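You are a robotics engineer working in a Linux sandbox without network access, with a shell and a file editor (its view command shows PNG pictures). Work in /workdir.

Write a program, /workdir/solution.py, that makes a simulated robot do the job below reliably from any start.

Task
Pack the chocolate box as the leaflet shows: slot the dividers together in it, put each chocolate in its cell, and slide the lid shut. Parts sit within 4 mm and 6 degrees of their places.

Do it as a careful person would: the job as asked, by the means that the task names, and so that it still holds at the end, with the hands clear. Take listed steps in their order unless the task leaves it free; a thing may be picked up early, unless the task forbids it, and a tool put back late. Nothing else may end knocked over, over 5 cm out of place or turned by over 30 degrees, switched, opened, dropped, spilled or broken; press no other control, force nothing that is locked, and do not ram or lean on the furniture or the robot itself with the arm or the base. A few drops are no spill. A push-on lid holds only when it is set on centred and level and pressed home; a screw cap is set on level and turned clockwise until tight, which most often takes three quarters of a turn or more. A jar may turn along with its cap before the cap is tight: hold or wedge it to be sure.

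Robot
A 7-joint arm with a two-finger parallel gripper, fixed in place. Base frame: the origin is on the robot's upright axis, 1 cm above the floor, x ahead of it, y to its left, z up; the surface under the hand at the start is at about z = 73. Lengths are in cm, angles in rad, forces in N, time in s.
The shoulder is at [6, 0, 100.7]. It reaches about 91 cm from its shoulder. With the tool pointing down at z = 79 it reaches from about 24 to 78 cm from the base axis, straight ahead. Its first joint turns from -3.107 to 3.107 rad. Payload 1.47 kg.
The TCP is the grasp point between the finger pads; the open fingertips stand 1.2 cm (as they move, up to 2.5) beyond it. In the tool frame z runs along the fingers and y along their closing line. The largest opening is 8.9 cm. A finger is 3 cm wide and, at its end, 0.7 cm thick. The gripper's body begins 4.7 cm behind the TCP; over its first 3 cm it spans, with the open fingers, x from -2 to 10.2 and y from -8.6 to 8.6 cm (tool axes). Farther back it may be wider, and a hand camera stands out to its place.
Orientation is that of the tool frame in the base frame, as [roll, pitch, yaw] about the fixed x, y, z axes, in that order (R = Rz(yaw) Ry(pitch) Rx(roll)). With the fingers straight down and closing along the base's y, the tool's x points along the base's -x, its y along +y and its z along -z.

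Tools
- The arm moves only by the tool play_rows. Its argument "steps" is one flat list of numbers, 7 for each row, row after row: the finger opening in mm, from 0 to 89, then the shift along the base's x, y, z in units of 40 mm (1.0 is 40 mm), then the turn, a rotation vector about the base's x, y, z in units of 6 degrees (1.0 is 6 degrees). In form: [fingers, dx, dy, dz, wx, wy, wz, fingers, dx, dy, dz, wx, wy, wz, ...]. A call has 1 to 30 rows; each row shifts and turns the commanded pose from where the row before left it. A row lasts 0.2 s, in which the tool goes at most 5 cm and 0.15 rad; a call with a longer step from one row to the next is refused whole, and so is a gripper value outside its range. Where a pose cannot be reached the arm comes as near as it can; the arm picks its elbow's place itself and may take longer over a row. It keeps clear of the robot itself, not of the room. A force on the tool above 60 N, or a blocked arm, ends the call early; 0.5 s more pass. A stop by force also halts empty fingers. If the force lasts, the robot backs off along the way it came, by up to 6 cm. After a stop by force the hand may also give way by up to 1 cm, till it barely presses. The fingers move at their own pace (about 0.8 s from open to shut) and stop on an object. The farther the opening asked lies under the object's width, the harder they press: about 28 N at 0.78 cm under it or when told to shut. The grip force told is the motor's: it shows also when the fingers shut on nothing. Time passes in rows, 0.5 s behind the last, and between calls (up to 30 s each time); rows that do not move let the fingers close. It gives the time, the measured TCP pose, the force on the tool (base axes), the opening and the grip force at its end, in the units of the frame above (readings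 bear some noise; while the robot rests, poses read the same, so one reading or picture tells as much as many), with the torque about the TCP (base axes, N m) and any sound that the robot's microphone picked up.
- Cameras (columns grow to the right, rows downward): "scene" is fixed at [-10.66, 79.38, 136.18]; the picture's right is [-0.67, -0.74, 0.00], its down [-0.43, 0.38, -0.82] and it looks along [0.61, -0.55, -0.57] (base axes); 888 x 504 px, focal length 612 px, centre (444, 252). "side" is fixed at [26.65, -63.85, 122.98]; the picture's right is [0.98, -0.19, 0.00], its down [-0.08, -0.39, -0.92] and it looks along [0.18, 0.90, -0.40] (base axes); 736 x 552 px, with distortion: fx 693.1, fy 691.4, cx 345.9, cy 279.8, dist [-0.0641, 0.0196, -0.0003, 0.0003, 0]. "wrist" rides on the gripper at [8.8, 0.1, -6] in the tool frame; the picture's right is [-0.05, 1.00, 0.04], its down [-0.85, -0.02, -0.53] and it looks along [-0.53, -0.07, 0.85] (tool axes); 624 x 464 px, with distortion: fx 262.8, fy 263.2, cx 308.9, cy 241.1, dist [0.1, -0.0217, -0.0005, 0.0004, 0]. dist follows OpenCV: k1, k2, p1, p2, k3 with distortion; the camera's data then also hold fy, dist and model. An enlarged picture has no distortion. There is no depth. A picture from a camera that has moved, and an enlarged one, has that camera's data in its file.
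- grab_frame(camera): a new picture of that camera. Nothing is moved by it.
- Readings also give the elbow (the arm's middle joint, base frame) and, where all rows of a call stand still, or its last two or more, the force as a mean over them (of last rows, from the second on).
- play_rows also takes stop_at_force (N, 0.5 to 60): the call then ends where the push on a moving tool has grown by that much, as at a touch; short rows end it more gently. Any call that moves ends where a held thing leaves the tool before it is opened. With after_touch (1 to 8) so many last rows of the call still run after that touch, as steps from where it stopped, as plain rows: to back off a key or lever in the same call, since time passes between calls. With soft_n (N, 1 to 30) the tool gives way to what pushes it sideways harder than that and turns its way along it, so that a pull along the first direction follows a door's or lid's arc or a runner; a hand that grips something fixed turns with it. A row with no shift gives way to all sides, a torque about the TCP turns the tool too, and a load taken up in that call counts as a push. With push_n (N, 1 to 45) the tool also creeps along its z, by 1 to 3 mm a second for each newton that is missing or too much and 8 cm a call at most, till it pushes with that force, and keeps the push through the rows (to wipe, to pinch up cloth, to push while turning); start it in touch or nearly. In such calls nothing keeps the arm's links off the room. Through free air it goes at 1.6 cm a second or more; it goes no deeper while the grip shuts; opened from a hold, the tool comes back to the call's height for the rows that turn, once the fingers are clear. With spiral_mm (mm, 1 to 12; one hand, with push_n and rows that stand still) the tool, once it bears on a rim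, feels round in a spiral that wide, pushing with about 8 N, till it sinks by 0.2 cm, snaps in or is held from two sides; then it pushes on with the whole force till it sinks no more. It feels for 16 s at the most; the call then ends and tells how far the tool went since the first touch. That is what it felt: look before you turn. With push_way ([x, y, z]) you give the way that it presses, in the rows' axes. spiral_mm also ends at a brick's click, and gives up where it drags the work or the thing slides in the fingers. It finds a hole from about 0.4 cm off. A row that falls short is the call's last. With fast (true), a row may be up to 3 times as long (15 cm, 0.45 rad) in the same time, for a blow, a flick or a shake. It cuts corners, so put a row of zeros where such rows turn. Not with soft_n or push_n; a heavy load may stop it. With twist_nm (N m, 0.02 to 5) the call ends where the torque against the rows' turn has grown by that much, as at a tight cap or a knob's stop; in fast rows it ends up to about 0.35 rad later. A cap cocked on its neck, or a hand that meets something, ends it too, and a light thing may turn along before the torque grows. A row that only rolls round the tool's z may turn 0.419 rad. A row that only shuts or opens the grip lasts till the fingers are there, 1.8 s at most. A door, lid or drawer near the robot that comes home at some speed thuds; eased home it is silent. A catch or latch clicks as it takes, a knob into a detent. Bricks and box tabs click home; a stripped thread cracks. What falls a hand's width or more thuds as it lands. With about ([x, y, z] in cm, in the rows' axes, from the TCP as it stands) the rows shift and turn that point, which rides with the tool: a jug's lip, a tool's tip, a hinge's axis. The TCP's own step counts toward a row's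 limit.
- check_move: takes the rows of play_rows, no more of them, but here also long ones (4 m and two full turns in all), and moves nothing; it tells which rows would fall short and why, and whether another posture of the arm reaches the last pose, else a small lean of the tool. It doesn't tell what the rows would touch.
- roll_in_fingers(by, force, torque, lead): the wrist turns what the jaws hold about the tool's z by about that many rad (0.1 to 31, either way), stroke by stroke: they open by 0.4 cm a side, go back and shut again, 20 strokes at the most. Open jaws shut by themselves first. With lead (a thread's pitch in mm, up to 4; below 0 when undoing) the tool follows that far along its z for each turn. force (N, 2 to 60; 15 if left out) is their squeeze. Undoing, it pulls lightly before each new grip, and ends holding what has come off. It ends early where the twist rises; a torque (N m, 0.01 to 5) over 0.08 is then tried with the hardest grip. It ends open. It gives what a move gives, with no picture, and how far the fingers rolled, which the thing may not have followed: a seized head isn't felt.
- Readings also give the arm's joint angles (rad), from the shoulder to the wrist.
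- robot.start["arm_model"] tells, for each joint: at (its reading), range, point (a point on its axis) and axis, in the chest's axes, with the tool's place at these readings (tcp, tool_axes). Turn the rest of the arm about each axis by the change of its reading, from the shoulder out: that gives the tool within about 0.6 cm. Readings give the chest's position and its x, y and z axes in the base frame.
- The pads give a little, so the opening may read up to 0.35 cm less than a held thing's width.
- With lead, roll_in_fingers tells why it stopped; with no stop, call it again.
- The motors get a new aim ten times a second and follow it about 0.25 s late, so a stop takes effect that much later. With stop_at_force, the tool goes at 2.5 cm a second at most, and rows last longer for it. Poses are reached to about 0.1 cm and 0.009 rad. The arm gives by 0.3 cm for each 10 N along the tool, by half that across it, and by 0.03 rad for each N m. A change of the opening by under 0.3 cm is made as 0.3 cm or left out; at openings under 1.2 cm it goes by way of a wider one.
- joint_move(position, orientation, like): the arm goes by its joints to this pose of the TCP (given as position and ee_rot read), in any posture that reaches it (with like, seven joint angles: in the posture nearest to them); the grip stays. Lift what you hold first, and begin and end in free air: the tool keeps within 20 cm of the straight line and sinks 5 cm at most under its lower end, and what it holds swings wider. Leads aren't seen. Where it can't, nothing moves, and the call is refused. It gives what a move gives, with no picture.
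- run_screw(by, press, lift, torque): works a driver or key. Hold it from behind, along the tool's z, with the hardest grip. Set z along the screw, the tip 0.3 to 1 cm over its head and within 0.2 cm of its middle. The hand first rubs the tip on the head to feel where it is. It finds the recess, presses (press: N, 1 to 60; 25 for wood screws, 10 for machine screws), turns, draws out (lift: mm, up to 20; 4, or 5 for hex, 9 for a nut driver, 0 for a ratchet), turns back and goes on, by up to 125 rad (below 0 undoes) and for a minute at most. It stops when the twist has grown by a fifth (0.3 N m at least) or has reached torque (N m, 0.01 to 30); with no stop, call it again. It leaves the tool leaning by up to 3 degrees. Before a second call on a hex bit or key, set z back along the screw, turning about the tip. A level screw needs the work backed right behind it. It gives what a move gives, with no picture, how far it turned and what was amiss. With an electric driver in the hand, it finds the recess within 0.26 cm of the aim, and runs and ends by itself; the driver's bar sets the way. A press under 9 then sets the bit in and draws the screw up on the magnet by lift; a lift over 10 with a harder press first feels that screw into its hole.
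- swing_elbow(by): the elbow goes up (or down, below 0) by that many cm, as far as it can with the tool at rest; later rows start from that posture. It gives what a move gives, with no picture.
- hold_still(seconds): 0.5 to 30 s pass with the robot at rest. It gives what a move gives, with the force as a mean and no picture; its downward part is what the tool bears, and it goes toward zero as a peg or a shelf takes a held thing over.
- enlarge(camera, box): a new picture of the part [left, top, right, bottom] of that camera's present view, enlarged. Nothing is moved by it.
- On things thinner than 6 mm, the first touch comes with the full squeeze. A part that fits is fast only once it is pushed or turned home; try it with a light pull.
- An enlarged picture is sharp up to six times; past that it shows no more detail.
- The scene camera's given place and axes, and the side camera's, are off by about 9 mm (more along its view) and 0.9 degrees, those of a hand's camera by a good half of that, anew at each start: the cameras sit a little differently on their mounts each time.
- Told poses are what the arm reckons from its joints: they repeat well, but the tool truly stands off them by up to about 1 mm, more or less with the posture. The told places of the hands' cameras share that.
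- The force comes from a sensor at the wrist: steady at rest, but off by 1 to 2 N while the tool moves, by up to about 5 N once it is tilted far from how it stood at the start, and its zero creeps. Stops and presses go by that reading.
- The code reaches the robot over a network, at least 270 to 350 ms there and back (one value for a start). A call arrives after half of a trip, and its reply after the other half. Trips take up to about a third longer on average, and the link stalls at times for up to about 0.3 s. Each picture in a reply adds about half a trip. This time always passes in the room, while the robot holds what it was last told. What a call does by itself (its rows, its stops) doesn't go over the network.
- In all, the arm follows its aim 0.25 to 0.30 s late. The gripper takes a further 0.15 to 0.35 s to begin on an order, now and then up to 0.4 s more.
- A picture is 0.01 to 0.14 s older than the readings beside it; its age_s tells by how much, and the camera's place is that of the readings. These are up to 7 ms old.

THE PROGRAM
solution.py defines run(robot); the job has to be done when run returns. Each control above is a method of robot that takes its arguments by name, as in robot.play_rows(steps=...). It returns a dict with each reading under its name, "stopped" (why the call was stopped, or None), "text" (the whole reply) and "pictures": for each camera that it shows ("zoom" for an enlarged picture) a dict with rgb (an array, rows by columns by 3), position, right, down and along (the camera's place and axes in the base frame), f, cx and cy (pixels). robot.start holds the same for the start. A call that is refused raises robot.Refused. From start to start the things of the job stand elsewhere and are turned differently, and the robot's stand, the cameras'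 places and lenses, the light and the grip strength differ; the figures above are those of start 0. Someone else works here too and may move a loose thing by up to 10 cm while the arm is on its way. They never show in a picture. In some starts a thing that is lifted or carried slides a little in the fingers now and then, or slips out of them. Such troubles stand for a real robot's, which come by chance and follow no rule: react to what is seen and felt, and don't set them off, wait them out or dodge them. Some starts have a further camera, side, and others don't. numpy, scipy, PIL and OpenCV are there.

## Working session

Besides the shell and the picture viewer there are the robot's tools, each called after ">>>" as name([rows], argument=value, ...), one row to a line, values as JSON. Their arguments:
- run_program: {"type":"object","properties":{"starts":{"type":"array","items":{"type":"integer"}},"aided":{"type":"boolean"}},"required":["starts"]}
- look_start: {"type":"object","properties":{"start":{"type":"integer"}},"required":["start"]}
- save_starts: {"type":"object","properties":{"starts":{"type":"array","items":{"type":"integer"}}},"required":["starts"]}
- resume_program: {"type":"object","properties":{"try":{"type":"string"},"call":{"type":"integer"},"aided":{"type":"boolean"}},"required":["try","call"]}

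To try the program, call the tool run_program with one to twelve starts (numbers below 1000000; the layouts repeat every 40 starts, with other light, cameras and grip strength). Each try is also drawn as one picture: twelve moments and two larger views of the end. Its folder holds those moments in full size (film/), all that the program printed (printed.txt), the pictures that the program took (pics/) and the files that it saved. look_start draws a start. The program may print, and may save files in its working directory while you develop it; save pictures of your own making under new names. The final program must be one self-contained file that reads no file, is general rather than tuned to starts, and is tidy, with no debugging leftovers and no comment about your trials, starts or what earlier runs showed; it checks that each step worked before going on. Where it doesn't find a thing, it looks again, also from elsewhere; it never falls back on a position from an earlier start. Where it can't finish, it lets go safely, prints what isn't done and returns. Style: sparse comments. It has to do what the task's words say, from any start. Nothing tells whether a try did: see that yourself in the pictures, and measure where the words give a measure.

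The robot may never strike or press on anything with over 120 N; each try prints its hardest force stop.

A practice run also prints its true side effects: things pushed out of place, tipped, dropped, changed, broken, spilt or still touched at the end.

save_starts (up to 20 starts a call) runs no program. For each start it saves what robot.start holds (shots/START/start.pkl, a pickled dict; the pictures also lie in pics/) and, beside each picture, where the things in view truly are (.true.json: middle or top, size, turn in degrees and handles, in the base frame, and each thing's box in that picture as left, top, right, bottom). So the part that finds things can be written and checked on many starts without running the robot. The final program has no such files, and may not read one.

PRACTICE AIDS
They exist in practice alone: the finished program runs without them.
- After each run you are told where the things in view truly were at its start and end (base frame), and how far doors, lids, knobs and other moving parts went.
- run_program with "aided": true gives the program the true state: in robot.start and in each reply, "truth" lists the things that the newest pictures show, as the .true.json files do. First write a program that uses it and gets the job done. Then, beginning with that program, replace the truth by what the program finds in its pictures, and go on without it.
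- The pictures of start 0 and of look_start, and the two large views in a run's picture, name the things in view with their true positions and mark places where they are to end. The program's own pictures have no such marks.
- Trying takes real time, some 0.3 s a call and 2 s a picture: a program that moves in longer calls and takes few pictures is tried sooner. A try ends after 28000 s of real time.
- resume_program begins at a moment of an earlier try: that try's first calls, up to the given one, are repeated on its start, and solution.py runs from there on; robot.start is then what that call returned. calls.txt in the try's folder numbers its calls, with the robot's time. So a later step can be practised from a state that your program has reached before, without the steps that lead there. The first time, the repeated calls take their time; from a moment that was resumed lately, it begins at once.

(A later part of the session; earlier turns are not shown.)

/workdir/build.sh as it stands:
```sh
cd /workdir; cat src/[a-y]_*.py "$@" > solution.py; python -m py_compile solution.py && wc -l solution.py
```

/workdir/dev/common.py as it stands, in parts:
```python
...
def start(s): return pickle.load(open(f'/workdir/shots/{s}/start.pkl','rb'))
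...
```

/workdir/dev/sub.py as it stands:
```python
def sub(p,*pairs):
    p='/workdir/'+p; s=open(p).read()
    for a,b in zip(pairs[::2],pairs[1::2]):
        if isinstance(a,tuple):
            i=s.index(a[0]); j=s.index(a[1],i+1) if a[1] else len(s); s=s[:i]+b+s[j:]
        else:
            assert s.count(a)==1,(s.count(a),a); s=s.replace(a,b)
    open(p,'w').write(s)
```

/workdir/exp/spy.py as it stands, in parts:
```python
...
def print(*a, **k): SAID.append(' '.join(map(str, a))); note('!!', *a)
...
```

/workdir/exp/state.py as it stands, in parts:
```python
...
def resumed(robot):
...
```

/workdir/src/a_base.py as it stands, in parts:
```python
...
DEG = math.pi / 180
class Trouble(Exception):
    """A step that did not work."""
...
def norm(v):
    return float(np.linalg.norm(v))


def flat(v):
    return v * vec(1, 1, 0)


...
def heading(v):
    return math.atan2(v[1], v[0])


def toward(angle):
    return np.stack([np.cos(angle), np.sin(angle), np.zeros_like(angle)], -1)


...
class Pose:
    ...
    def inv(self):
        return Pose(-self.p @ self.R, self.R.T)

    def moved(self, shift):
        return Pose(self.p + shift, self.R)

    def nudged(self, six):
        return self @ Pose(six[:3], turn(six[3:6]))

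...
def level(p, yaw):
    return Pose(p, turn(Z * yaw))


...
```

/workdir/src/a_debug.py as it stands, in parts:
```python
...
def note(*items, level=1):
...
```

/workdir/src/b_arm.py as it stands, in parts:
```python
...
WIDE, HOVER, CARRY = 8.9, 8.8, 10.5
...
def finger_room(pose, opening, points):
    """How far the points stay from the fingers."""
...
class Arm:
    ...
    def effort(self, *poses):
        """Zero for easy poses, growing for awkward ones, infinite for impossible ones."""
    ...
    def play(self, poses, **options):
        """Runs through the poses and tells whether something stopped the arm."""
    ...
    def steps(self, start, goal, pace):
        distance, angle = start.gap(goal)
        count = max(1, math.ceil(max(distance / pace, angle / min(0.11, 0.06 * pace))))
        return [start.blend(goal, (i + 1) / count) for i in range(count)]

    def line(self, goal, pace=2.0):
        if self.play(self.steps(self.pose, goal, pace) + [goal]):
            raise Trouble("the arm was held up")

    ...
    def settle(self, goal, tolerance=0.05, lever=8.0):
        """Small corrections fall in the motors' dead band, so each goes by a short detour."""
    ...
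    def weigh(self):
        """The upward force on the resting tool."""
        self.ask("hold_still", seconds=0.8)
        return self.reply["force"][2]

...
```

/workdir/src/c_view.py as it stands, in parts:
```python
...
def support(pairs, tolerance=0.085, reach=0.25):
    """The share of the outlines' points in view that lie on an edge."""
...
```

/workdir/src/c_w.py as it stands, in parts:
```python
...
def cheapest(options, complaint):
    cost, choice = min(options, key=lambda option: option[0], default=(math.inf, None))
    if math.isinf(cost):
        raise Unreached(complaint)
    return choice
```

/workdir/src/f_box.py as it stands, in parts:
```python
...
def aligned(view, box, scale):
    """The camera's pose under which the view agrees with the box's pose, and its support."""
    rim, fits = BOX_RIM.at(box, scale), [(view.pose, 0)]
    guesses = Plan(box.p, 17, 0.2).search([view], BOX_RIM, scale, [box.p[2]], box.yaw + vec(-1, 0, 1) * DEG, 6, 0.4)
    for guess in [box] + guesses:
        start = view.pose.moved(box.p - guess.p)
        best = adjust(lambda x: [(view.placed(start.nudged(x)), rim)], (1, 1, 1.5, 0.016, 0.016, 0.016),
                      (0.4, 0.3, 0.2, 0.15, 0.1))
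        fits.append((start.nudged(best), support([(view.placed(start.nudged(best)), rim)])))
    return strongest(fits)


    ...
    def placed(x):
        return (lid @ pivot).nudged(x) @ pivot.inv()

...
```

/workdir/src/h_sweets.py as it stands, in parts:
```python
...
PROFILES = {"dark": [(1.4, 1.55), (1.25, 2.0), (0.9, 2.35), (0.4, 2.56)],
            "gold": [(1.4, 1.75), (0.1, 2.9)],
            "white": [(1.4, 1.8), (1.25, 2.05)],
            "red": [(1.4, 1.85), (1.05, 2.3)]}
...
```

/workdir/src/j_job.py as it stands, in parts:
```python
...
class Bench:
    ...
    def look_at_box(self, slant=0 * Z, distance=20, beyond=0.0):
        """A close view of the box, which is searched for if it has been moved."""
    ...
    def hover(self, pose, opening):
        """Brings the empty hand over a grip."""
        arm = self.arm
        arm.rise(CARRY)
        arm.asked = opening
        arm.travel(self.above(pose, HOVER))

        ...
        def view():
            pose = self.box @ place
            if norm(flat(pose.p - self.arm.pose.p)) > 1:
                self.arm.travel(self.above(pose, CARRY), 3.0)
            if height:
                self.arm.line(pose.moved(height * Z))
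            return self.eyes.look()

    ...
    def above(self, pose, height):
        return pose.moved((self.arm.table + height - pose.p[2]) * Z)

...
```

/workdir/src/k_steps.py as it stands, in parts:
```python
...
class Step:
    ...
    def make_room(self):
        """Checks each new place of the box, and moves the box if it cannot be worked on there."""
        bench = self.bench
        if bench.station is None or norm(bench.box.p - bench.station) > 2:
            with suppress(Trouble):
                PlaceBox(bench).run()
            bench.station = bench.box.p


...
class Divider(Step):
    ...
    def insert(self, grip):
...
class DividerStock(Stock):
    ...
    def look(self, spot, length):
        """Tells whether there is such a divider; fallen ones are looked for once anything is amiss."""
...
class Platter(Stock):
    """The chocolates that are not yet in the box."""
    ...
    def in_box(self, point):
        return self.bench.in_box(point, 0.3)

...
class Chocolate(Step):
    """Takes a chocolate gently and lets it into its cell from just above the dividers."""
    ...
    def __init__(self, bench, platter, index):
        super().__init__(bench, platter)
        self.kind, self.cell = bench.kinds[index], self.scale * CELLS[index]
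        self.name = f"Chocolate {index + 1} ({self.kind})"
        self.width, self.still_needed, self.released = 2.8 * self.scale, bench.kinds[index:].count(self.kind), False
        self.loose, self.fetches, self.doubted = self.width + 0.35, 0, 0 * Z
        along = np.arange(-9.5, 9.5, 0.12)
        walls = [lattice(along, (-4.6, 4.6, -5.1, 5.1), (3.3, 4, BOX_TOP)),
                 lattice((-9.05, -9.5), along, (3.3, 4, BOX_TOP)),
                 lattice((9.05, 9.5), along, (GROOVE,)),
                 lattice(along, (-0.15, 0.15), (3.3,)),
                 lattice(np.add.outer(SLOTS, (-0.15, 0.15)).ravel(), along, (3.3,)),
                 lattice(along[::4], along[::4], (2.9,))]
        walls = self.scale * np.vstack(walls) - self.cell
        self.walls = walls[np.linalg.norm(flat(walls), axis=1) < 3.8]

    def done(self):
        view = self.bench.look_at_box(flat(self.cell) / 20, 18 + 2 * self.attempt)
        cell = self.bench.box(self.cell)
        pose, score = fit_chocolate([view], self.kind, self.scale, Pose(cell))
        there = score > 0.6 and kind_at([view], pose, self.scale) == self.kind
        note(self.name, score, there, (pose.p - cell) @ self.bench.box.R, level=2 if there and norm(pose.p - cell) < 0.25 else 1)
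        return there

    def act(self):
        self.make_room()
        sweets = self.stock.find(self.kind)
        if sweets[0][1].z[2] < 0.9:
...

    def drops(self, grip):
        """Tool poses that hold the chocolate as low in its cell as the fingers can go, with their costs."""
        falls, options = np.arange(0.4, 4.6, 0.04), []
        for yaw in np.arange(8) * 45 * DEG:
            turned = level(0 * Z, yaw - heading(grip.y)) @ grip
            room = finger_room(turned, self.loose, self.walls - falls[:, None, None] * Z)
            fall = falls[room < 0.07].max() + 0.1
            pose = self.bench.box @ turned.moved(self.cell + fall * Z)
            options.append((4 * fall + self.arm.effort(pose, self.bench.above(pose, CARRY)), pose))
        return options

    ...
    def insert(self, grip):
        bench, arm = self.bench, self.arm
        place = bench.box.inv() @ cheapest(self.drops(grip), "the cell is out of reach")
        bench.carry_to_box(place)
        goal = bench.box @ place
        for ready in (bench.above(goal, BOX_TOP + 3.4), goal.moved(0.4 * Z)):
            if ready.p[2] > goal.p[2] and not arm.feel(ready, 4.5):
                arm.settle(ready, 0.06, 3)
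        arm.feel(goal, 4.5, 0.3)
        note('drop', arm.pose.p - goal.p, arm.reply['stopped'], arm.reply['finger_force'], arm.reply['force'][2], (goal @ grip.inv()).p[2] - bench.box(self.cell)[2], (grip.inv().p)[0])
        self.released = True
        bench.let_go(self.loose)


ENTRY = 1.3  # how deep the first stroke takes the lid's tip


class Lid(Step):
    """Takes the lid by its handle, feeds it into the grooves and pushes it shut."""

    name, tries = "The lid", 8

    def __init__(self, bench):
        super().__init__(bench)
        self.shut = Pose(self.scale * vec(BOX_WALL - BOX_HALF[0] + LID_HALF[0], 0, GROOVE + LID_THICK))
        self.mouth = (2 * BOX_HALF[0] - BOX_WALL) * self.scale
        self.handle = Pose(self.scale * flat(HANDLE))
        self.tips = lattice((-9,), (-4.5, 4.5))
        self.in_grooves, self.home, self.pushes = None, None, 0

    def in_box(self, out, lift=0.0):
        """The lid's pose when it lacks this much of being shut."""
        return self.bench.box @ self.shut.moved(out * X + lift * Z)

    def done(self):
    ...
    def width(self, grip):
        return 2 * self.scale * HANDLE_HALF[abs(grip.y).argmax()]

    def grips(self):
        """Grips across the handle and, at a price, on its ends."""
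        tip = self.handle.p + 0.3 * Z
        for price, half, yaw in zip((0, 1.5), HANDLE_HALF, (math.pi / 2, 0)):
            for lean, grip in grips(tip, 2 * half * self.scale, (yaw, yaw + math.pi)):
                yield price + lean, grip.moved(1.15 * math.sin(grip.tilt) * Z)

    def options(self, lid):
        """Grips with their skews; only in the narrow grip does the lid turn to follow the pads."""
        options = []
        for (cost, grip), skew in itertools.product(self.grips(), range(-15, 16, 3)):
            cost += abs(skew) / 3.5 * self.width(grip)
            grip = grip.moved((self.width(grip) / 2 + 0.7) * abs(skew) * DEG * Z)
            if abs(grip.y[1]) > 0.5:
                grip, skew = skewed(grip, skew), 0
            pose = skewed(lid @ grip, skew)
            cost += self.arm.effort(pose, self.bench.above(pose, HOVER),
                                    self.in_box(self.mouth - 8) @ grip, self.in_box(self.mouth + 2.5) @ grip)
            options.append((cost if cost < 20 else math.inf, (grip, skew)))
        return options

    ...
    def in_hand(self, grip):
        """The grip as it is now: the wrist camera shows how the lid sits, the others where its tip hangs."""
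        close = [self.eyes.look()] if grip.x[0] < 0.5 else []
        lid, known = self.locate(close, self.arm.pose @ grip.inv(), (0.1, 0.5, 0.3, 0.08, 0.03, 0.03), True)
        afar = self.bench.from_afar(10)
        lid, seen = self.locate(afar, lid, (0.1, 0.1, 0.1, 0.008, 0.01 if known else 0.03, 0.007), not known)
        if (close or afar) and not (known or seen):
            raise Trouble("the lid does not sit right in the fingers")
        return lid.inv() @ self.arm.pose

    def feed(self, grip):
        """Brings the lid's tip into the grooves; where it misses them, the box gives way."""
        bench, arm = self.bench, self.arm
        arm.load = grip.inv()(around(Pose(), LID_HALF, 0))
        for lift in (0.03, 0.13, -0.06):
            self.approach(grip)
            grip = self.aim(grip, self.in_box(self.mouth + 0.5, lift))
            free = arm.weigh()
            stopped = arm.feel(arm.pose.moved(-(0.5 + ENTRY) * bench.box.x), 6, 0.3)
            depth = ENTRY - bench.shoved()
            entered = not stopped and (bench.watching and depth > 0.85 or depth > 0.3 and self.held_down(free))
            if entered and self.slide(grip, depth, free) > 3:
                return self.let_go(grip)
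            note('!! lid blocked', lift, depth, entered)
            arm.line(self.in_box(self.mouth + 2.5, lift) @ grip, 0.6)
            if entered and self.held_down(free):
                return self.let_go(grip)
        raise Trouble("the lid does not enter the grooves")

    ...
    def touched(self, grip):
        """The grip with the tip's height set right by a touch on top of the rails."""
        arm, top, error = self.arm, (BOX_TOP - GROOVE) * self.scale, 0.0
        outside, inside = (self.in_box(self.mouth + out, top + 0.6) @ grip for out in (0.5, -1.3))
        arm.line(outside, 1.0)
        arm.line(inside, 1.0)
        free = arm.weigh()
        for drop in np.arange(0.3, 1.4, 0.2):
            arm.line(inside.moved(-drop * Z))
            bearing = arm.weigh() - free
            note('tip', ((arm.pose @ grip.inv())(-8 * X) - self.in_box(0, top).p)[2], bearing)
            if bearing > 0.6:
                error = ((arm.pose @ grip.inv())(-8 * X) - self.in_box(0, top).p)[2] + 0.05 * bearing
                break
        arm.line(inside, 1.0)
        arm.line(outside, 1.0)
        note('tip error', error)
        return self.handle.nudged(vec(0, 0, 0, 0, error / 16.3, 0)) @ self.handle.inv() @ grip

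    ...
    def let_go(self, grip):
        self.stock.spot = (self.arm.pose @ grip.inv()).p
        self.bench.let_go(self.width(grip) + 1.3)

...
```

View /workdir/viz/m.png

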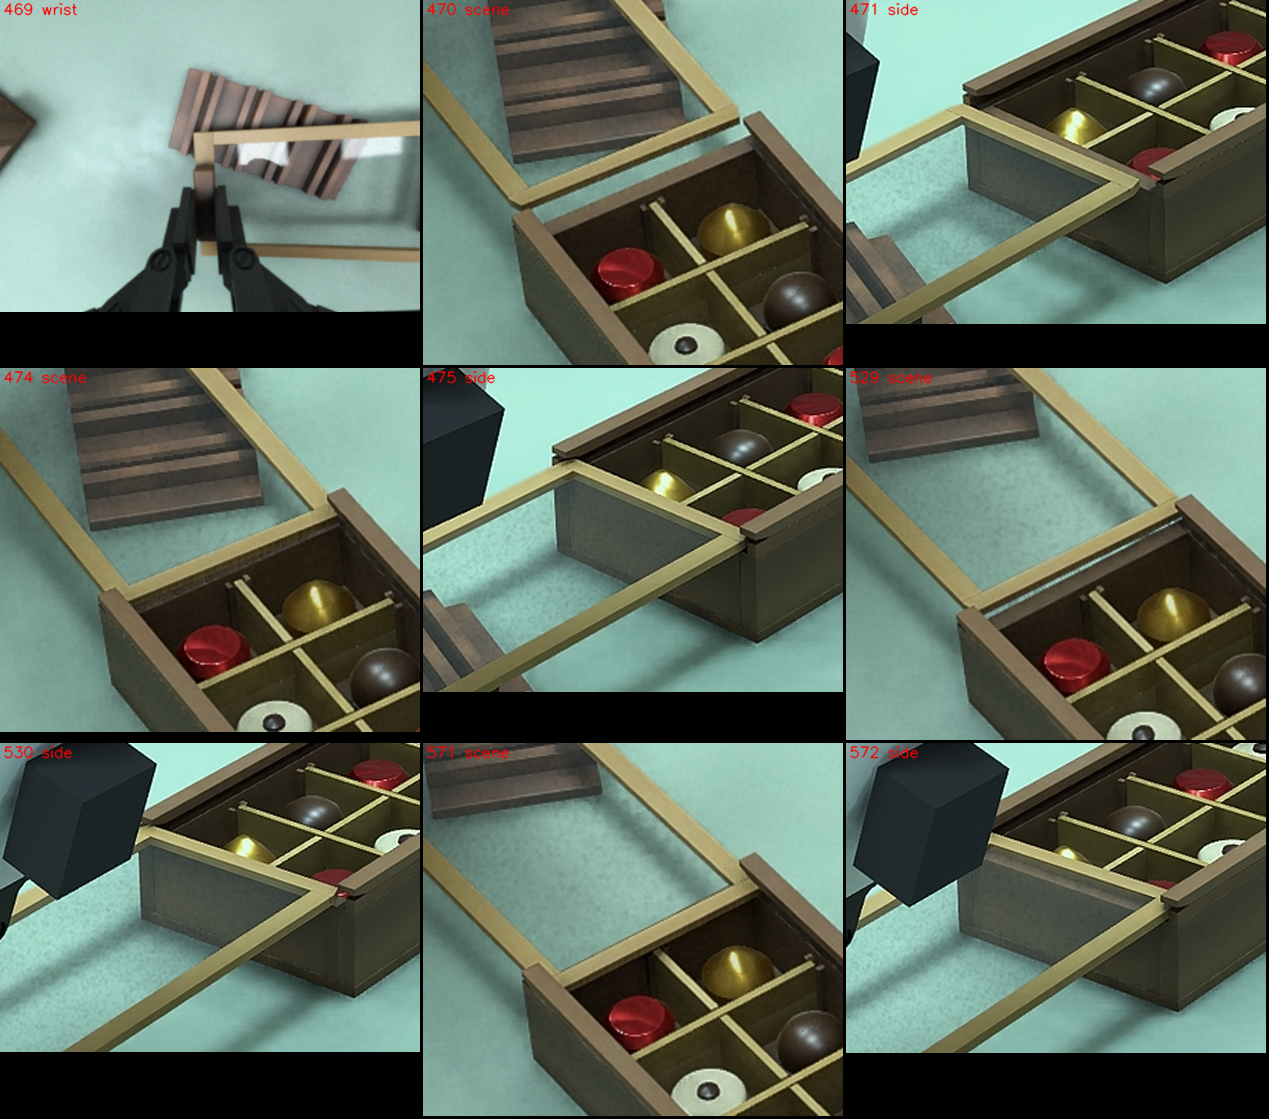

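```bash
cd /workdir/dev && cat t_lidstat.py; python - <<'E'
import glob
for f in sorted(glob.glob('/workdir/runs/0[45]*/notes.txt')):
    tips=[];last=None;g=''
    for l in open(f):
        w=l.replace('[',' ').replace(']',' ').split()
        if len(w)<3: continue
        if w[1:3]==['lid','grip']: g=w[3]+'/'+w[4][:4]
        if w[1]=='tip' and w[2]!='error': tips.append(w[2]+':'+w[3][:4])
        elif w[1]=='tip': last=tips[-2:]+[w[3]]; tips=[]
        elif w[1]=='shoved' and last: print(f.split('/')[3],g,*last,'->',w[3],w[4]); last=None
E
```

```text
import sys,glob,pickle,re,numpy as np
for pat in sys.argv[1:]:
  for d in sorted(glob.glob('/workdir/runs/%s*'%pat)):
    N=open(d+'/notes.txt').read().split('\n'); C=pickle.load(open(d+'/calls.pkl','rb')); out=[]; free=None
    def box(i):
        for c in C[i-1:]:
            for t in c.get('truth') or []:
                if t['name']=='chocolate box' and c['name'] in('enlarge','grab_frame'): return np.array(t['centre'])
    def lidout(i):
        th=C[i-1].get('truth') or []; b=[t for t in th if t['name']=='chocolate box']; l=[t for t in th if t['name']=='sliding lid']
        return np.linalg.norm(np.subtract(b[0]['centre'],l[0]['centre'])[:2])-.31 if b and l else -9
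    last=None
    for n in N:
        w=n.split()
        if len(w)<2: continue
        i=int(w[0][1:]) if w[0][1:].isdigit() else 0
        if n.find('lid grip')>0: out.append('G%.0f/%.0f'%(float(w[3]),float(w[4]))); free=None
        elif w[1]=='shoved':
            if free is None: free=[c for c in C[:i] if c['name']=='hold_still'][-1]['force'][2]
            f=[c for c in C[:i] if c['name']=='play_rows'][-1]['force'][2]-free
            out.append('%.1f@%.1fN'%(-float(w[3][1:]),f))
        elif ' lid at ' in n: 
            b=box(i); mv='' if last is None or b is None else ' m%.1f'%np.linalg.norm(b-last); last=b
            out.append('[%s %.1f t%.1f%s]'%(w[3],float(w[4]),lidout(i),mv))
        elif w[1]=='lowered': out.append('v')
        elif 'lid blocked' in n: out.append('X'); free=None
    if out: print(d.split('/')[-1][:3]+'/'+d.split('start')[1],' '.join(out).replace('-0.0@','0@').replace('0.0@','0@')[:190])
042_start3 1.13/15.0 0.13:0.40 -0.05:1.30 0.010 -> -0.001 0.016
042_start54 1.11/0.00 0.14:0.10 -0.003:1.90 0.09 -> -0.02 -0.001
042_start55 1.16/0.00 0.10:-0.1 -0.013:1.50 0.06 -> 0.000 0.000
042_start57 1.10/0.00 -0.30:0.40 -0.51:0.70 -0.47 -> 0.001 0.018
042_start58 4.67/0.00 0.06:0.20 -0.03:1.20 0.03 -> -0.010 -0.007
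042_start59 1.14/15.0 0.03:0.20 -0.010:1.70 0.08 -> -0.005 0.008
042_start60 4.89/30.0 0.28:0.00 0.04:1.80 0.13 -> -0.32 0.017
042_start61 1.16/10.0 0.10:0.30 0.015:2.40 0.13 -> -0.014 -0.004
042_start63 1.18/0.00 0.03:0.50 -0.08:3.10 0.07 -> -0.70 -0.16
042_start64 1.12/5.00 0.08:0.20 0.05:1.70 0.14 -> -0.33 -0.005
042_start65 1.15/0.00 0.07:0.00 -0.06:1.90 0.03 -> 0.05 0.018
047_start56 1.15/0.00 -0.009:0.40 -0.03:1.10 0.02 -> 0.02 -0.002
049_start149 1.18/0.00 0.06:0.00 0.03:0.90 0.08 -> -1.58 0.003
049_start149 1.18/0.00 0.19:0.10 0.04:1.50 0.12 -> -1.61 0.02
049_start149 1.18/0.00 0.02:0.40 -0.08:3.10 0.07 -> -1.50 0.007
049_start149 1.18/5.00 0.10:-0.1 0.03:1.90 0.12 -> -1.63 -0.002
049_start149 1.18/5.00 0.18:0.00 -0.05:1.30 0.014 -> 0.02 0.004
049_start150 4.95/15.0 0.25:-0.2 -0.04:1.60 0.04 -> 0.015 0.03
049_start157 1.11/0.00 0.11:0.20 0.06:0.80 0.10 -> -0.33 -0.02
050_start149 1.18/0.00 0.30:0.10 0.16:0.60 0.19 -> -0.59 -0.07
050_start149 1.18/0.00 0.06:0.10 0.06:0.90 0.10 -> -0.96 -0.15
050_start155 4.74/25.0 0.005:0.00 0.017:1.20 0.08 -> -0.75 -0.13
050_start20 4.89/30.0 0.14:-0.1 -0.03:1.00 0.018 -> -0.73 -0.13
050_start20 4.89/30.0 0.10:0.40 -0.003:1.60 0.08 -> -1.05 0.21
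050_start20 4.89/30.0 0.17:-0.6 -0.012:0.90 0.03 -> -1.17 0.13
050_start20 4.89/30.0 -0.004:0.40 -0.03:1.30 0.04 -> -0.005 0.001
050_start40 4.97/15.0 0.46:2.00 0.56 -> -0.19 -0.10
050_start43 1.13/15.0 0.11:0.00 -0.007:1.80 0.08 -> -0.10 -0.014
050_start50 1.18/10.0 0.05:0.00 0.06:1.30 0.13 -> -0.04 0.03
050_start55 1.17/0.00 0.18:0.10 -0.013:1.80 0.08 -> -0.60 0.003
058_start66 1.15/0.00 0.15:-0.2 0.03:1.10 0.09 -> 0.000 -0.001
058_start67 1.11/0.00 0.20:0.20 -0.016:1.60 0.06 -> -0.015 0.013
058_start68 1.16/0.00 0.12:0.30 -0.016:1.30 0.05 -> -0.019 0.05
058_start69 1.17/5.00 0.08:0.10 -0.02:1.40 0.05 -> -0.009 0.02
058_start70 4.95/15.0 0.09:0.50 -0.004:2.60 0.13 -> -0.011 -0.02
058_start71 1.11/0.00 0.13:0.10 0.009:1.50 0.08 -> 0.002 -0.002
058_start72 1.13/0.00 0.15:0.00 -0.07:1.80 0.02 -> 0.04 -0.007
058_start73 1.18/0.00 0.10:0.10 0.03:1.40 0.10 -> -0.03 -0.03
058_start75 1.14/20.0 0.14:0.60 0.15:3.00 0.30 -> -0.68 -0.12
058_start75 1.14/20.0 0.32:0.20 0.18:0.70 0.22 -> -1.19 0.07
058_start75 1.14/20.0 0.16:0.00 0.05:2.80 0.19 -> -0.12 -0.03
058_start76 1.16/0.00 0.13:0.10 0.04:1.80 0.13 -> -0.04 0.000
058_start77 1.11/0.00 0.08:0.10 -0.09:1.40 -0.015 -> -0.23 -0.017
```

```bash
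cd /workdir && python - <<'E'
import sys; sys.path.insert(0,'dev')
from sub import sub
sub('src/f_box.py',
'''        fits.append((start.nudged(best), support([(view.placed(start.nudged(best)), rim)])))
''','''        pose = start.nudged(best)
        fits.append((pose, support([(view.placed(pose), rim)]) - 0.025 * norm(pose.p - view.pose.p)))
''')
sub('src/k_steps.py',
'''        if (close or afar) and not (known or seen):
            raise Trouble("the lid does not sit right in the fingers")
''','''        if not (known or seen) and (close or afar and not self.hidden):
            self.hidden = not close  # if the arm hides it again, touch alone has to do
            raise Trouble("the lid is not seen to sit right in the fingers")
''',
'''        self.in_grooves, self.home, self.pushes = None, None, 0
''','''        self.in_grooves, self.home, self.pushes, self.hidden = None, None, 0, False
''',
'''            cost += abs(skew) / 3.5 * self.width(grip)
''','''            cost += abs(skew) / 3.5 * self.width(grip) + 3 * self.faces_away(grip)
''',
'''        close = [self.eyes.look()] if grip.x[0] < 0.5 else []
''','''        close = [] if self.faces_away(grip) else [self.eyes.look()]
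''',
'''    def grips(self):
        """Grips across the handle''','''    def faces_away(self, grip):
        """Whether the wrist camera is on the side of the handle where there is no lid."""
        return grip.x[0] > 0.5

    def grips(self):
        """Grips across the handle''',
('''        free = arm.weigh()
        for drop in''','''        arm.line(inside, 1.0)
        arm.line(outside'''),
'''        free, height = arm.weigh(), 0.6
        for drop in np.arange(0.3, 1.4, 0.2):
            arm.line(inside.moved(-drop * Z))
            bearing = arm.weigh() - free
            clear, height = height, ((arm.pose @ grip.inv())(-8 * X) - self.in_box(0, top).p)[2]
            note('tip', height, bearing)
            if bearing > 0.6:
                error = min(height + 0.045 * bearing, clear + 0.02)
                break
''')
E
cat exp/lidonly.py; cat dev/mkresume.py; cat exp/tip2.py; grep -n "Short divider 3\|took 0" runs/058_start76/notes.txt; sed -n 40,75p src/h_sweets.py
```

```text
def run(robot):
    bench = Bench(robot)
    try:
        bench.survey(); bench.read_leaflet(); bench.measure_box()
        Lid.tries = 6; Lid(bench).run()
        print('LID OK')
    except Trouble as t: print('FAILED', t)
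    bench.put_back()
import sys,pickle,numpy as np
# usage: mkresume.py run:call ... -> exp/state.py
def plain(v):
    if isinstance(v,np.ndarray): return v.tolist()
    if isinstance(v,(list,tuple)): return [plain(u) for u in v]
    if isinstance(v,dict): return {k:plain(u) for k,u in v.items()}
    return float(v) if isinstance(v,np.floating) else str(v) if isinstance(v,np.str_) else v
st=pickle.load(open('/workdir/shots/0/start.pkl','rb')); S=[]
for a in sys.argv[1:]:
    run,call=a.split(':'); call=int(call); d='/workdir/runs/'+run
    K=pickle.load(open(d+'/looks.pkl','rb')); C=pickle.load(open(d+'/calls.pkl','rb'))
    k=[k for k in K if k['call']>call][0]
    S.append(plain(dict(at=C[call-1]['position'],**{n:k[n] for n in ('box','scale','table','kinds','fix','leaflet')})))
open('/workdir/exp/state.py','w').write('''

STATES = %r
def resumed(robot):
    S = min(STATES, key=lambda s: norm(np.subtract(s['at'], robot.start['position'])))
    pics = {n: robot.grab_frame(camera=n)['pictures'][n] for n in S['fix']}
    robot.start = dict(robot.start, pictures=pics, arm_model=dict(point=%r))
    b = Bench(robot); b.box = Pose(*S['box']); b.scale = S['scale']; b.arm.table = S['table']; b.kinds = S['kinds']; b.station = b.box.p
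    b.eyes.correction = {n: Pose(*p) for n, p in S['fix'].items()}; b.arm.leaflet = Pose(*S['leaflet'][0]), np.array(S['leaflet'][1])
    b.arm.asked = b.arm.opening
    return b
'''%(S,plain(st['arm_model']['point'])))


def run(robot):
    """Drops each chocolate once on its way, tipped, and lets the step recover."""
    bench = Bench(robot); arm = bench.arm
    bench.survey(); bench.read_leaflet(); bench.measure_box()
    platter = Platter(bench); rng = np.random.default_rng(int(bench.box.p[0] * 100))
    for index in range(8):
        c = Chocolate(bench, platter, index); real = c.insert
        def insert(grip):
            c.insert = real
            try:
                if platter.spot is None: platter.spot = arm.pose.p
                p = arm.pose.p + (0.35 * flat(platter.spot - arm.pose.p))
                if index % 2:
                    p = flat(bench.box.p + 15 * unit(flat(platter.spot - bench.box.p)) + 3 * toward(arm.bearing(bench.box.p))) + p[2] * Z
                R = min((pointing_down(rng.uniform(-3, 3)) @ turn(Y * 58 * DEG) for _ in range(12)), key=lambda R: int(min(9,arm.effort(Pose(p, R)))))
                arm.travel(Pose(p, R), 2.5); arm.line(arm.pose.moved(-rng.uniform(2, 4) * Z))
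                bench.let_go(4)
            except Slipped: print('real slip')
            bench.source = arm.pose, 4
            raise Slipped('lost on purpose')
        c.insert = insert
        try: c.run()
        except Trouble as t: print('FAILED', t); break
    print('done')
7:#36 took 0.28 0.29 22.60 [0.03 0.002 0.03]
21:#72 took 0.28 0.29 23.30 [-0.006 -0.07 -0.07]
35:#106 took 0.28 0.29 23.30 [0.05 -0.04 0.02]
49:#138 took 0.28 0.29 23.20 [-0.03 0.015 -0.001]
59:#162 Short divider 3 1.00 0.12 0.001
    spots = np.vstack([pose(scale * ring(1.85 * Z, radius)) for radius in (0.6, 0.85, 1.1, 1.2)])
    matches = colour_matches(np.vstack([view.sample(view.colour, spots) for view in views]))
    if len(matches["red"]) < 25:
        return None
    enough = {"red": 0.2, "gold": 0.35, "white": 0.6, "dark": 0.7}
    kind, share = strongest((kind, matches[kind].mean() / least) for kind, least in enough.items())
    return kind if share > 1 else None


def fit_chocolate(views, kind, scale, pose, heave=0.0, reach=0.8):
    """A chocolate's pose near the given one, and its support."""
    def scene(x):
        return [(view, silhouette(kind, scale, pose.moved(x), view)) for view in views]

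    steps = np.linspace(-reach, reach, 21)
    shifts = lattice(steps, steps, np.arange(-heave, heave + 0.01, 0.2))
    strength = np.mean([edge_strength(*pair, shifts) for pair in scene(0)], 0)
    pose = pose.moved(shifts[strength.argmax()])
    best = adjust(scene, (0.2, 0.2, heave / 2), (0.2, 0.15))
    if DEBUG: STRENGTH.append(strength.max())
    return pose.moved(best), support(scene(best), 0.1, 0.2) * min(1.0, strength.max() / 0.65)


def round_things(views, centre, radius, scale):
    """Poses on the centre's level under the round things of a chocolate's size, the clearest first."""
    plan, grain = Plan(centre, radius + 2, 0.16), 0
    for view in views:
        colour = cv2.GaussianBlur(plan.picture(view, view.colour, centre[2] + 1.3 * scale), (0, 0), 1.0)
        dy, dx = np.gradient(colour, axis=(0, 1))
        xx, xy, yy = (dx * dx).sum(2), (dx * dy).sum(2), (dy * dy).sum(2)
        grain = grain + np.nan_to_num(np.dstack([xx - yy, 2 * xy]) / (xx + yy + 25)[..., None])
    angles = np.arange(60) * 6 * DEG
    circle = Outline(1.45 * scale * toward(angles), None, toward(2 * angles))
    peaks = plan.peaks(plan.match(np.float32(grain), circle), 24, 1.5)
    return [Pose(plan.ground[at] + centre[2] * Z) for at in peaks]
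```

```bash
cd /workdir && python - <<'E'
import sys; sys.path.insert(0,'dev')
from sub import sub
sub('src/k_steps.py',
'''        self.loose, self.fetches, self.doubted = self.width + 0.35, 0, 0 * Z
''','''        self.loose, self.fetches, self.doubted, self.astray, self.nudges = self.width + 0.35, 0, 0 * Z, None, 0
''',
'''        return there

    def act(self):
        self.make_room()
''','''        self.astray = bench.box.inv()(pose.p) - self.cell if there else None
        return there and norm(self.astray) < 0.33 + 0.02 * self.nudges

    def act(self):
        if self.astray is not None:
            return self.centre()
        self.make_room()
''',
'''        view = self.bench.look_at_box(flat(self.cell) / 20, 18 + 2 * self.attempt)
        cell = self.bench.box(self.cell)
''','''        bench = self.bench
        view = bench.look_at_box(flat(self.cell) / 20, 18 + 2 * (self.attempt - self.nudges))
        cell = bench.box(self.cell)
''',
'''    def drops(self, grip):
''','''    def drops(self, grip, inward=0.0):
''',
'''            turned = level(0 * Z, yaw - heading(grip.y)) @ grip
''','''            turned = level(-inward * np.sign(flat(self.cell)), yaw - heading(grip.y)) @ grip
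''',
'''(4 * fall + self.arm.effort(pose, self.bench.above(pose, CARRY)), pose)''','''(4 * fall + 15 * inward + self.arm.effort(pose, self.bench.above(pose, CARRY)), pose)''',
'''cheapest(self.drops(grip), "the cell''','''cheapest(self.drops(grip) + self.drops(grip, 0.08), "the cell''',
'''        bench.let_go(self.loose)
''','''        bench.let_go(self.loose)

    def centre(self):
        """Draws a chocolate that has bounced aside to the middle of its cell, lightly, under the shut fingertips."""
        bench, arm = self.bench, self.arm
        top = self.astray / 2 + self.scale * PROFILES[self.kind][-1][1] * Z
        poses = [(3 * lean - 4 * finger_room(grip, 0, self.walls[self.walls[:, 2] > 2.5]),
                  bench.box @ grip.moved(self.cell)) for lean, grip in grips(top, 0, np.arange(8) * 45 * DEG)]
        pose = cheapest([(cost + arm.effort(pose), pose) for cost, pose in poses], "the cell is out of reach")
        self.nudges += 1
        bench.hover(pose, 0)
        arm.line(pose.moved(1.2 * Z), 1.0)
        arm.settle(pose.moved(1.2 * Z), 0.06, 3)
        free = arm.weigh()
        for height in np.arange(0.3, -0.4, -0.12):
            arm.line(pose.moved(height * Z), 0.3)
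            if arm.weigh() - free > 0.6:
                note('nudge', height, (arm.pose.p - pose.p)[2], arm.reply['force'][2] - free, pose.tilt / DEG)
                goal = arm.pose.moved(-bench.box.R @ self.astray)
                arm.play(arm.steps(arm.pose, goal, 0.15), push_n=2, push_way=[0, 0, -1])
                note('nudged', arm.pose.p - goal.p, arm.reply['force'], free)
                return
''')
E
cat > exp/nudge.py <<'E'


def run(robot):
    bench = resumed(robot); platter = Platter(bench); rng = np.random.default_rng(int(bench.box.p[0] * 100) + SEED)
    for index in range(8):
        c = Chocolate(bench, platter, index); real = c.insert
        def insert(grip):
            cell, walls = c.cell, c.walls
            while True:
                off = 0.52 * toward(rng.uniform(-3.14, 3.14)); c.cell, c.walls = cell + off, walls - off
                if min(cost for cost, _ in c.drops(grip)) < 14: break
            real(grip); c.cell, c.walls = cell, walls
        c.insert = insert
        try: c.run()
        except Trouble as t: print('FAILED', t)
    print('done')
SEED = 0
E
python dev/mkresume.py 058_start76:162 && bash build.sh exp/state.py exp/nudge.py exp/spy.py
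```

```text
Traceback (most recent call last):
  File "/workdir/dev/mkresume.py", line 13, in <module>
    S.append(plain(dict(at=C[call-1]['position'],**{n:k[n] for n in ('box','scale','table','kinds','fix','leaflet')})))
                           ~~~~~~~~~^^^^^^^^^^^^
KeyError: 'position'
```

>>> resume_program(try="058_start76", call=162, aided=true)

```text
start 76: the program ran to its end; ended at 327 s after 0 calls; force stops 0; side effects: none; picture: runs/059_start76/film.png
truly, at the start (base frame, cm): chocolate box middle [18.3, 40.8, 76.9], turned 2.0 degrees; long divider middle [-0.7, 72.4, 76.5], turned 23.0 degrees; short divider middle [-2.5, 68.2, 76.5], turned -173.0 degrees; short divider middle [0.7, 63.3, 76.5], turned -166.0 degrees; short divider middle [1.5, 59.8, 76.5], turned 14.0 degrees; dark chocolate truffle middle [32.2, 23.2, 76.5], turned 88.0 degrees; gold foil praline middle [40.9, 18.4, 76.6], turned -22.0 degrees; white chocolate praline middle [36.9, 23.4, 76.2], turned 110.0 degrees; red foil praline middle [49.1, 14.7, 76.3], turned -13.0 degrees; white chocolate praline middle [37.9, 28.0, 76.2], turned -142.0 degrees; red foil praline middle [51.2, 19.7, 76.3], turned 162.0 degrees; dark chocolate truffle middle [32.4, 30.1, 76.5], turned 2.0 degrees; gold foil praline middle [43.8, 24.9, 76.6], turned 2.0 degrees; sliding lid middle [45.8, 45.5, 76.4], turned -8.0 degrees; chocolate platter middle [41.6, 23.6, 74.9], turned -29.0 degrees
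truly, at the end (base frame, cm): chocolate box middle [18.3, 40.9, 76.9], turned 2.0 degrees; long divider middle [18.3, 40.9, 76.4], turned -178.0 degrees; short divider middle [13.9, 40.7, 76.4], turned -88.0 degrees; short divider middle [22.8, 41.1, 76.4], turned 92.0 degrees; short divider middle [18.4, 40.9, 76.4], turned -88.0 degrees; dark chocolate truffle middle [32.2, 23.2, 76.5], turned 88.0 degrees; gold foil praline middle [40.9, 18.4, 76.6], turned -22.0 degrees; white chocolate praline middle [36.9, 23.4, 76.2], turned 110.0 degrees; red foil praline middle [49.1, 14.7, 76.3], turned -13.0 degrees; white chocolate praline middle [37.9, 28.0, 76.2], turned -142.0 degrees; red foil praline middle [51.2, 19.7, 76.3], turned 162.0 degrees; dark chocolate truffle middle [32.4, 30.1, 76.5], turned 2.0 degrees; gold foil praline middle [43.8, 24.9, 76.6], turned 2.0 degrees; sliding lid middle [45.8, 45.5, 76.4], turned -8.0 degrees; chocolate platter middle [41.6, 23.6, 74.9], turned -29.0 degrees; lid rest middle [44.8, 43.9, 75.2], turned -73.0 degrees
0 troubles; Traceback (most recent call last):
  File "solution.py", line 2414, in run
    try: real_run(Spy(robot))
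         ~~~~~~~~^^^^^^^^^^^^
  File "solution.py", line 2365, in run
    bench = Bench(robot)
  File "solution.py", line 2397, in _init
    old(self, robot); BENCH.append(self)
    ~~~^^^^^^^^^^^^^
  File "solution.py", line 1174, in __init__
    self.eyes = Eyes(self.arm)
                ~~~~^^^^^^^^^^
  File "solution.py", line 613, in __init__
    self.mount = arm.pose.inv() @ View(self.first["wrist"]).pose
                                       ~~~~~~~~~~^^^^^^^^^
KeyError: 'wrist'
```

```bash
cd /workdir && python dev/mkresume.py 058_start76:161 && bash build.sh exp/state.py exp/nudge.py exp/spy.py
```

```text
2499 solution.py
```

>>> resume_program(try="058_start76", call=161, aided=true)

```text
start 76: the program ran to its end; ended at 1049 s after 378 calls; force stops 0; side effects: none; picture: runs/060_start76/film.png
truly, at the start (base frame, cm): chocolate box middle [18.3, 40.8, 76.9], turned 2.0 degrees; long divider middle [-0.7, 72.4, 76.5], turned 23.0 degrees; short divider middle [-2.5, 68.2, 76.5], turned -173.0 degrees; short divider middle [0.7, 63.3, 76.5], turned -166.0 degrees; short divider middle [1.5, 59.8, 76.5], turned 14.0 degrees; dark chocolate truffle middle [32.2, 23.2, 76.5], turned 88.0 degrees; gold foil praline middle [40.9, 18.4, 76.6], turned -22.0 degrees; white chocolate praline middle [36.9, 23.4, 76.2], turned 110.0 degrees; red foil praline middle [49.1, 14.7, 76.3], turned -13.0 degrees; white chocolate praline middle [37.9, 28.0, 76.2], turned -142.0 degrees; red foil praline middle [51.2, 19.7, 76.3], turned 162.0 degrees; dark chocolate truffle middle [32.4, 30.1, 76.5], turned 2.0 degrees; gold foil praline middle [43.8, 24.9, 76.6], turned 2.0 degrees; sliding lid middle [45.8, 45.5, 76.4], turned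 -8.0 degrees; chocolate platter middle [41.6, 23.6, 74.9], turned -29.0 degrees
truly, at the end (base frame, cm): chocolate box middle [18.4, 40.9, 76.9], turned 2.0 degrees; long divider middle [18.3, 40.9, 76.4], turned -178.0 degrees; short divider middle [13.9, 40.7, 76.4], turned -88.0 degrees; short divider middle [22.8, 41.1, 76.4], turned 92.0 degrees; short divider middle [18.4, 40.9, 76.4], turned -88.0 degrees; dark chocolate truffle middle [20.8, 38.8, 76.4], turned 151.0 degrees; gold foil praline middle [16.4, 43.1, 76.5], turned 41.0 degrees; white chocolate praline middle [11.9, 38.3, 76.1], turned 170.0 degrees; red foil praline middle [24.9, 43.4, 76.2], turned 14.0 degrees; white chocolate praline middle [20.5, 43.2, 76.1], turned -93.0 degrees; red foil praline middle [16.2, 38.2, 76.2], turned -135.0 degrees; dark chocolate truffle middle [11.6, 42.9, 76.4], turned -84.0 degrees; gold foil praline middle [25.1, 38.6, 76.5], turned 63.0 degrees; sliding lid middle [45.8, 45.5, 76.4], turned -8.0 degrees; divider block middle [0.2, 65.1, 75.3], turned -76.0 degrees; chocolate platter middle [41.6, 23.6, 74.9], turned -29.0 degrees
0 troubles; done
```

```bash
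cd /workdir && grep -E "Chocolate|drop|nudge|!!" runs/060_start76/notes.txt | cut -c1-110
```

```text
#30 drop [-0.03 -0.019 -0.03] None 8.10 0.40 1.42 0.93
#34 Chocolate 1 (red) 1.00 True [-0.03 -0.42 0.001]
#45 nudge -0.06 -0.010 0.60 0.15
#46 nudged [-0.05 0.011 -0.000] [0.40 -0.40 1.00] 0.70
#49 Chocolate 1 (red) 1.00 True [-0.04 -0.11 0.000]
#68 drop [-0.014 0.03 0.04] None 6.60 -0.10 1.34 0.03
#72 Chocolate 2 (white) 1.00 True [-0.40 -0.27 0.001]
#84 nudge -0.06 0.017 1.10 0.15
#85 nudged [0.06 0.003 -0.04] [-1.20 -0.10 2.80] 0.40
#88 Chocolate 2 (white) 1.00 True [0.03 -0.09 0.000]
#104 drop [-0.005 -0.004 0.07] None 7.70 0.30 1.46 0.07
#108 Chocolate 3 (gold) 1.00 True [0.50 -0.09 -0.000]
#119 nudge -0.06 -0.003 1.00 0.15
#120 nudged [0.03 -0.019 -0.06] [1.00 -0.40 2.20] 0.20
#123 Chocolate 3 (gold) 1.00 True [0.33 -0.04 -0.000]
#140 drop [0.04 0.016 -0.08] None 7.10 0.000 1.62 -0.94
#144 Chocolate 4 (dark) 1.00 True [0.08 -0.58 0.001]
#154 nudge 0.06 0.05 0.60 0.15
#155 nudged [-0.003 -0.03 -0.06] [0.10 -0.10 2.10] 0.20
#159 Chocolate 4 (dark) 1.00 True [0.007 -0.39 0.001]
#164 nudge 0.30 0.30 0.70 0.15
#165 nudged [0.013 -0.06 -0.12] [0.30 0.20 0.50] 0.10
#168 Chocolate 4 (dark) 1.00 True [0.007 -0.40 0.001]
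#179 nudge -0.06 0.03 2.80 0.15
#180 nudged [-0.05 0.02 -0.02] [0.30 0.80 2.30] 0.10
#183 Chocolate 4 (dark) 1.00 True [-0.02 -0.016 0.000]
#201 drop [-0.05 -0.07 0.04] None 6.90 0.30 1.94 -0.94
#205 Chocolate 5 (gold) 1.00 True [-0.05 -0.50 0.001]
#216 nudge -0.06 -0.06 1.50 0.15
#217 nudged [-0.05 -0.02 0.010] [0.000 -0.30 1.00] 0.40
#220 Chocolate 5 (gold) 1.00 True [0.002 -0.33 0.001]
#238 drop [0.08 0.06 0.03] None 8.20 0.30 1.66 0.019
#242 Chocolate 6 (dark) 1.00 True [0.61 0.10 -0.001]
#252 nudge 0.06 0.005 0.90 0.15
#253 nudged [-0.02 0.006 -0.05] [0.50 0.40 0.40] 0.10
#256 Chocolate 6 (dark) 1.00 True [0.43 0.12 -0.001]
#269 nudge -0.06 -0.010 2.00 0.15
#270 nudged [0.04 0.018 -0.010] [0.90 0.60 2.70] 0.10
#273 Chocolate 6 (dark) 1.00 True [0.13 0.08 -0.000]
#292 drop [-0.03 0.03 0.03] None 8.40 0.50 1.38 -0.015
#297 Chocolate 7 (red) 1.00 True [-0.12 -0.49 0.001]
#309 nudge -0.06 0.012 0.90 0.15
#310 nudged [-0.02 -0.05 0.000] [0.40 -0.30 1.50] 0.50
#314 Chocolate 7 (red) 1.00 True [-0.013 -0.37 0.001]
#324 nudge 0.06 0.04 1.80 0.15
#325 nudged [0.013 -0.04 -0.05] [0.20 -0.10 1.30] 0.50
#329 Chocolate 7 (red) 1.00 True [0.007 -0.30 0.001]
#349 drop [-0.04 0.012 -0.07] None 7.20 0.50 2.82 -0.90
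#353 Chocolate 8 (white) 1.00 True [-0.45 -0.25 0.001]
#358 nudge 0.30 0.36 0.60 0.15
#359 nudged [-0.10 -0.017 -0.14] [0.30 0.30 0.60] 0.50
#362 Chocolate 8 (white) 1.00 True [-0.48 -0.26 0.001]
#373 nudge -0.06 0.04 3.40 0.15
#374 nudged [0.03 -0.05 0.05] [-0.20 -0.40 2.90] 0.60
#378 Chocolate 8 (white) 1.00 True [0.07 -0.05 0.000]
#378 !! done
```

```bash
cd /workdir && python - <<'E'
import sys; sys.path.insert(0,'dev')
from sub import sub
sub('src/k_steps.py',
'norm(self.astray) < 0.33 + 0.02 * self.nudges','norm(self.astray) < 0.31 + 0.02 * self.nudges',
'np.arange(0.3, -0.4, -0.12)','np.arange(0.25, -0.4, -0.1)',
'''            if arm.weigh() - free > 0.6:
                note('nudge''','''            if arm.weigh() - free > 1.0:
                note('nudge''',
'moved(-bench.box.R @ self.astray)','moved(-1.1 * bench.box.R @ self.astray)',
'push_n=2, ','push_n=free + 2.3, ')
E
sed -i 's/push_n=free + 2.3, /push_n=2.5, /' src/k_steps.py; grep -n "Short divider 3" runs/058_start77/notes.txt runs/058_start67/notes.txt; python - <<'E'
import pickle
C=pickle.load(open('/workdir/runs/060_start76/calls.pkl','rb')); print(C[84]['text'][:900])
E
```

```text
runs/058_start77/notes.txt:59:#156 Short divider 3 1.00 0.05 0.003
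runs/058_start67/notes.txt:59:#158 Short divider 3 1.00 0.007 0.002
time: 480.5
position: [20.72, 43.49, 79.47]
ee_rot: [-3.138, 0.003, 1.611]
force: [-1.2, -0.1, 2.8]
torque: [0.0, 0.0, -0.01]
opening: 0.0
finger_force: 20.6
joint angles: [0.944, 0.264, 0.297, 2.276, -0.129, 0.62, -0.274]
elbow: [12.1, 11.0, 127.7]
joints allow a turn about the tool's z of: [3.491, -3.316]
chest position: [0.0, -0.01, 100.7]
chest axes: [[1.0, 0.0, 0.0], [0.0, 1.0, 0.0], [0.0, 0.0, 1.0]]
```

```bash
cd /workdir && python dev/mkresume.py 058_start77:155 058_start67:157 && bash build.sh exp/state.py exp/nudge.py exp/spy.py
```

```text
2499 solution.py
```

>>> resume_program(try="058_start77", call=155, aided=true)

```text
start 77: the program ran to its end; ended at 1331 s after 503 calls; force stops 0; side effects: none; picture: runs/061_start77/film.png
truly, at the start (base frame, cm): chocolate box middle [21.3, 50.5, 75.7], turned -137.0 degrees; long divider middle [3.3, 62.3, 75.4], turned 70.0 degrees; short divider middle [6.4, 61.1, 75.4], turned -117.0 degrees; short divider middle [12.7, 59.7, 75.4], turned -115.0 degrees; short divider middle [15.3, 56.4, 75.4], turned -124.0 degrees; dark chocolate truffle middle [51.7, 15.8, 75.4], turned 96.0 degrees; gold foil praline middle [35.6, 25.2, 75.5], turned -20.0 degrees; white chocolate praline middle [36.7, 19.0, 75.2], turned -23.0 degrees; red foil praline middle [46.5, 21.5, 75.3], turned -138.0 degrees; white chocolate praline middle [39.5, 21.9, 75.2], turned 74.0 degrees; red foil praline middle [43.0, 12.6, 75.3], turned 123.0 degrees; dark chocolate truffle middle [31.7, 22.7, 75.4], turned 50.0 degrees; gold foil praline middle [48.6, 10.3, 75.5], turned -108.0 degrees; sliding lid middle [44.8, 34.9, 75.7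], turned -91.0 degrees; lid rest middle [45.2, 33.8, 74.1], turned -43.0 degrees; chocolate platter middle [41.4, 19.0, 73.9], turned -33.0 degrees
truly, at the end (base frame, cm): chocolate box middle [22.9, 52.2, 75.7], turned -139.0 degrees; long divider middle [22.9, 52.2, 75.3], turned 41.0 degrees; short divider middle [19.7, 49.4, 75.3], turned 132.0 degrees; short divider middle [22.9, 52.2, 75.3], turned 131.0 degrees; short divider middle [26.1, 55.0, 75.3], turned 131.0 degrees; dark chocolate truffle middle [28.8, 54.5, 75.2], turned -107.0 degrees; gold foil praline middle [16.8, 49.3, 75.4], turned -72.0 degrees; white chocolate praline middle [26.2, 58.1, 75.0], turned 137.0 degrees; red foil praline middle [19.6, 46.3, 75.1], turned -39.0 degrees; white chocolate praline middle [22.6, 49.1, 75.0], turned 171.0 degrees; red foil praline middle [22.7, 55.6, 75.1], turned 175.0 degrees; dark chocolate truffle middle [19.7, 52.6, 75.2], turned 128.0 degrees; gold foil praline middle [25.8, 51.8, 75.4], turned -164.0 degrees; sliding lid middle [44.8, 34.9, 75.7], turned -91.0 degrees; divider block middle [10.0, 60.9, 74.2], turned -28.0 degrees; chocolate box leaflet middle [38.7, 67.8, 86.1], turned -37.0 degrees
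1 troubles; done
```

>>> resume_program(try="058_start67", call=157, aided=true)

```text
start 67: the program ran to its end; ended at 887 s after 295 calls; force stops 0; side effects: none; picture: runs/062_start67/film.png
truly, at the start (base frame, cm): chocolate box middle [38.2, 53.0, 77.2], turned -87.0 degrees; long divider middle [19.8, 72.3, 76.8], turned 68.0 degrees; short divider middle [22.2, 69.5, 76.8], turned -123.0 degrees; short divider middle [23.7, 68.2, 76.8], turned -118.0 degrees; short divider middle [26.8, 66.5, 76.8], turned 62.0 degrees; dark chocolate truffle middle [55.6, 24.5, 76.8], turned -11.0 degrees; gold foil praline middle [60.7, 17.6, 77.0], turned -26.0 degrees; white chocolate praline middle [48.7, 32.5, 76.6], turned 144.0 degrees; red foil praline middle [53.8, 28.3, 76.7], turned -142.0 degrees; white chocolate praline middle [64.3, 20.0, 76.6], turned 122.0 degrees; red foil praline middle [52.4, 35.2, 76.7], turned 171.0 degrees; dark chocolate truffle middle [59.0, 29.7, 76.8], turned -63.0 degrees; gold foil praline middle [60.8, 24.4, 77.0], turned 70.0 degrees; sliding lid middle [73.1, 31.1, 77.1], turned -173.0 degrees; chocolate platter middle [57.3, 27.0, 75.3], turned -54.0 degrees
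truly, at the end (base frame, cm): chocolate box middle [38.4, 53.1, 77.2], turned -88.0 degrees; long divider middle [38.5, 53.1, 76.7], turned 92.0 degrees; short divider middle [38.2, 57.3, 76.7], turned -177.0 degrees; short divider middle [38.5, 53.1, 76.7], turned -178.0 degrees; short divider middle [38.6, 48.9, 76.7], turned 2.0 degrees; dark chocolate truffle middle [36.4, 50.9, 76.7], turned -116.0 degrees; gold foil praline middle [40.5, 55.2, 76.8], turned -23.0 degrees; white chocolate praline middle [36.0, 59.4, 76.4], turned 97.0 degrees; red foil praline middle [36.2, 54.9, 76.5], turned 176.0 degrees; white chocolate praline middle [40.7, 50.9, 76.4], turned 112.0 degrees; red foil praline middle [40.9, 46.8, 76.5], turned -32.0 degrees; dark chocolate truffle middle [40.3, 59.5, 76.7], turned -103.0 degrees; gold foil praline middle [36.5, 46.5, 76.8], turned 28.0 degrees; sliding lid middle [73.1, 31.1, 77.1], turned -173.0 degrees; divider block middle [22.2, 69.0, 75.7], turned -28.0 degrees; chocolate platter middle [57.3, 27.0, 75.3], turned -54.0 degrees
0 troubles; done
```

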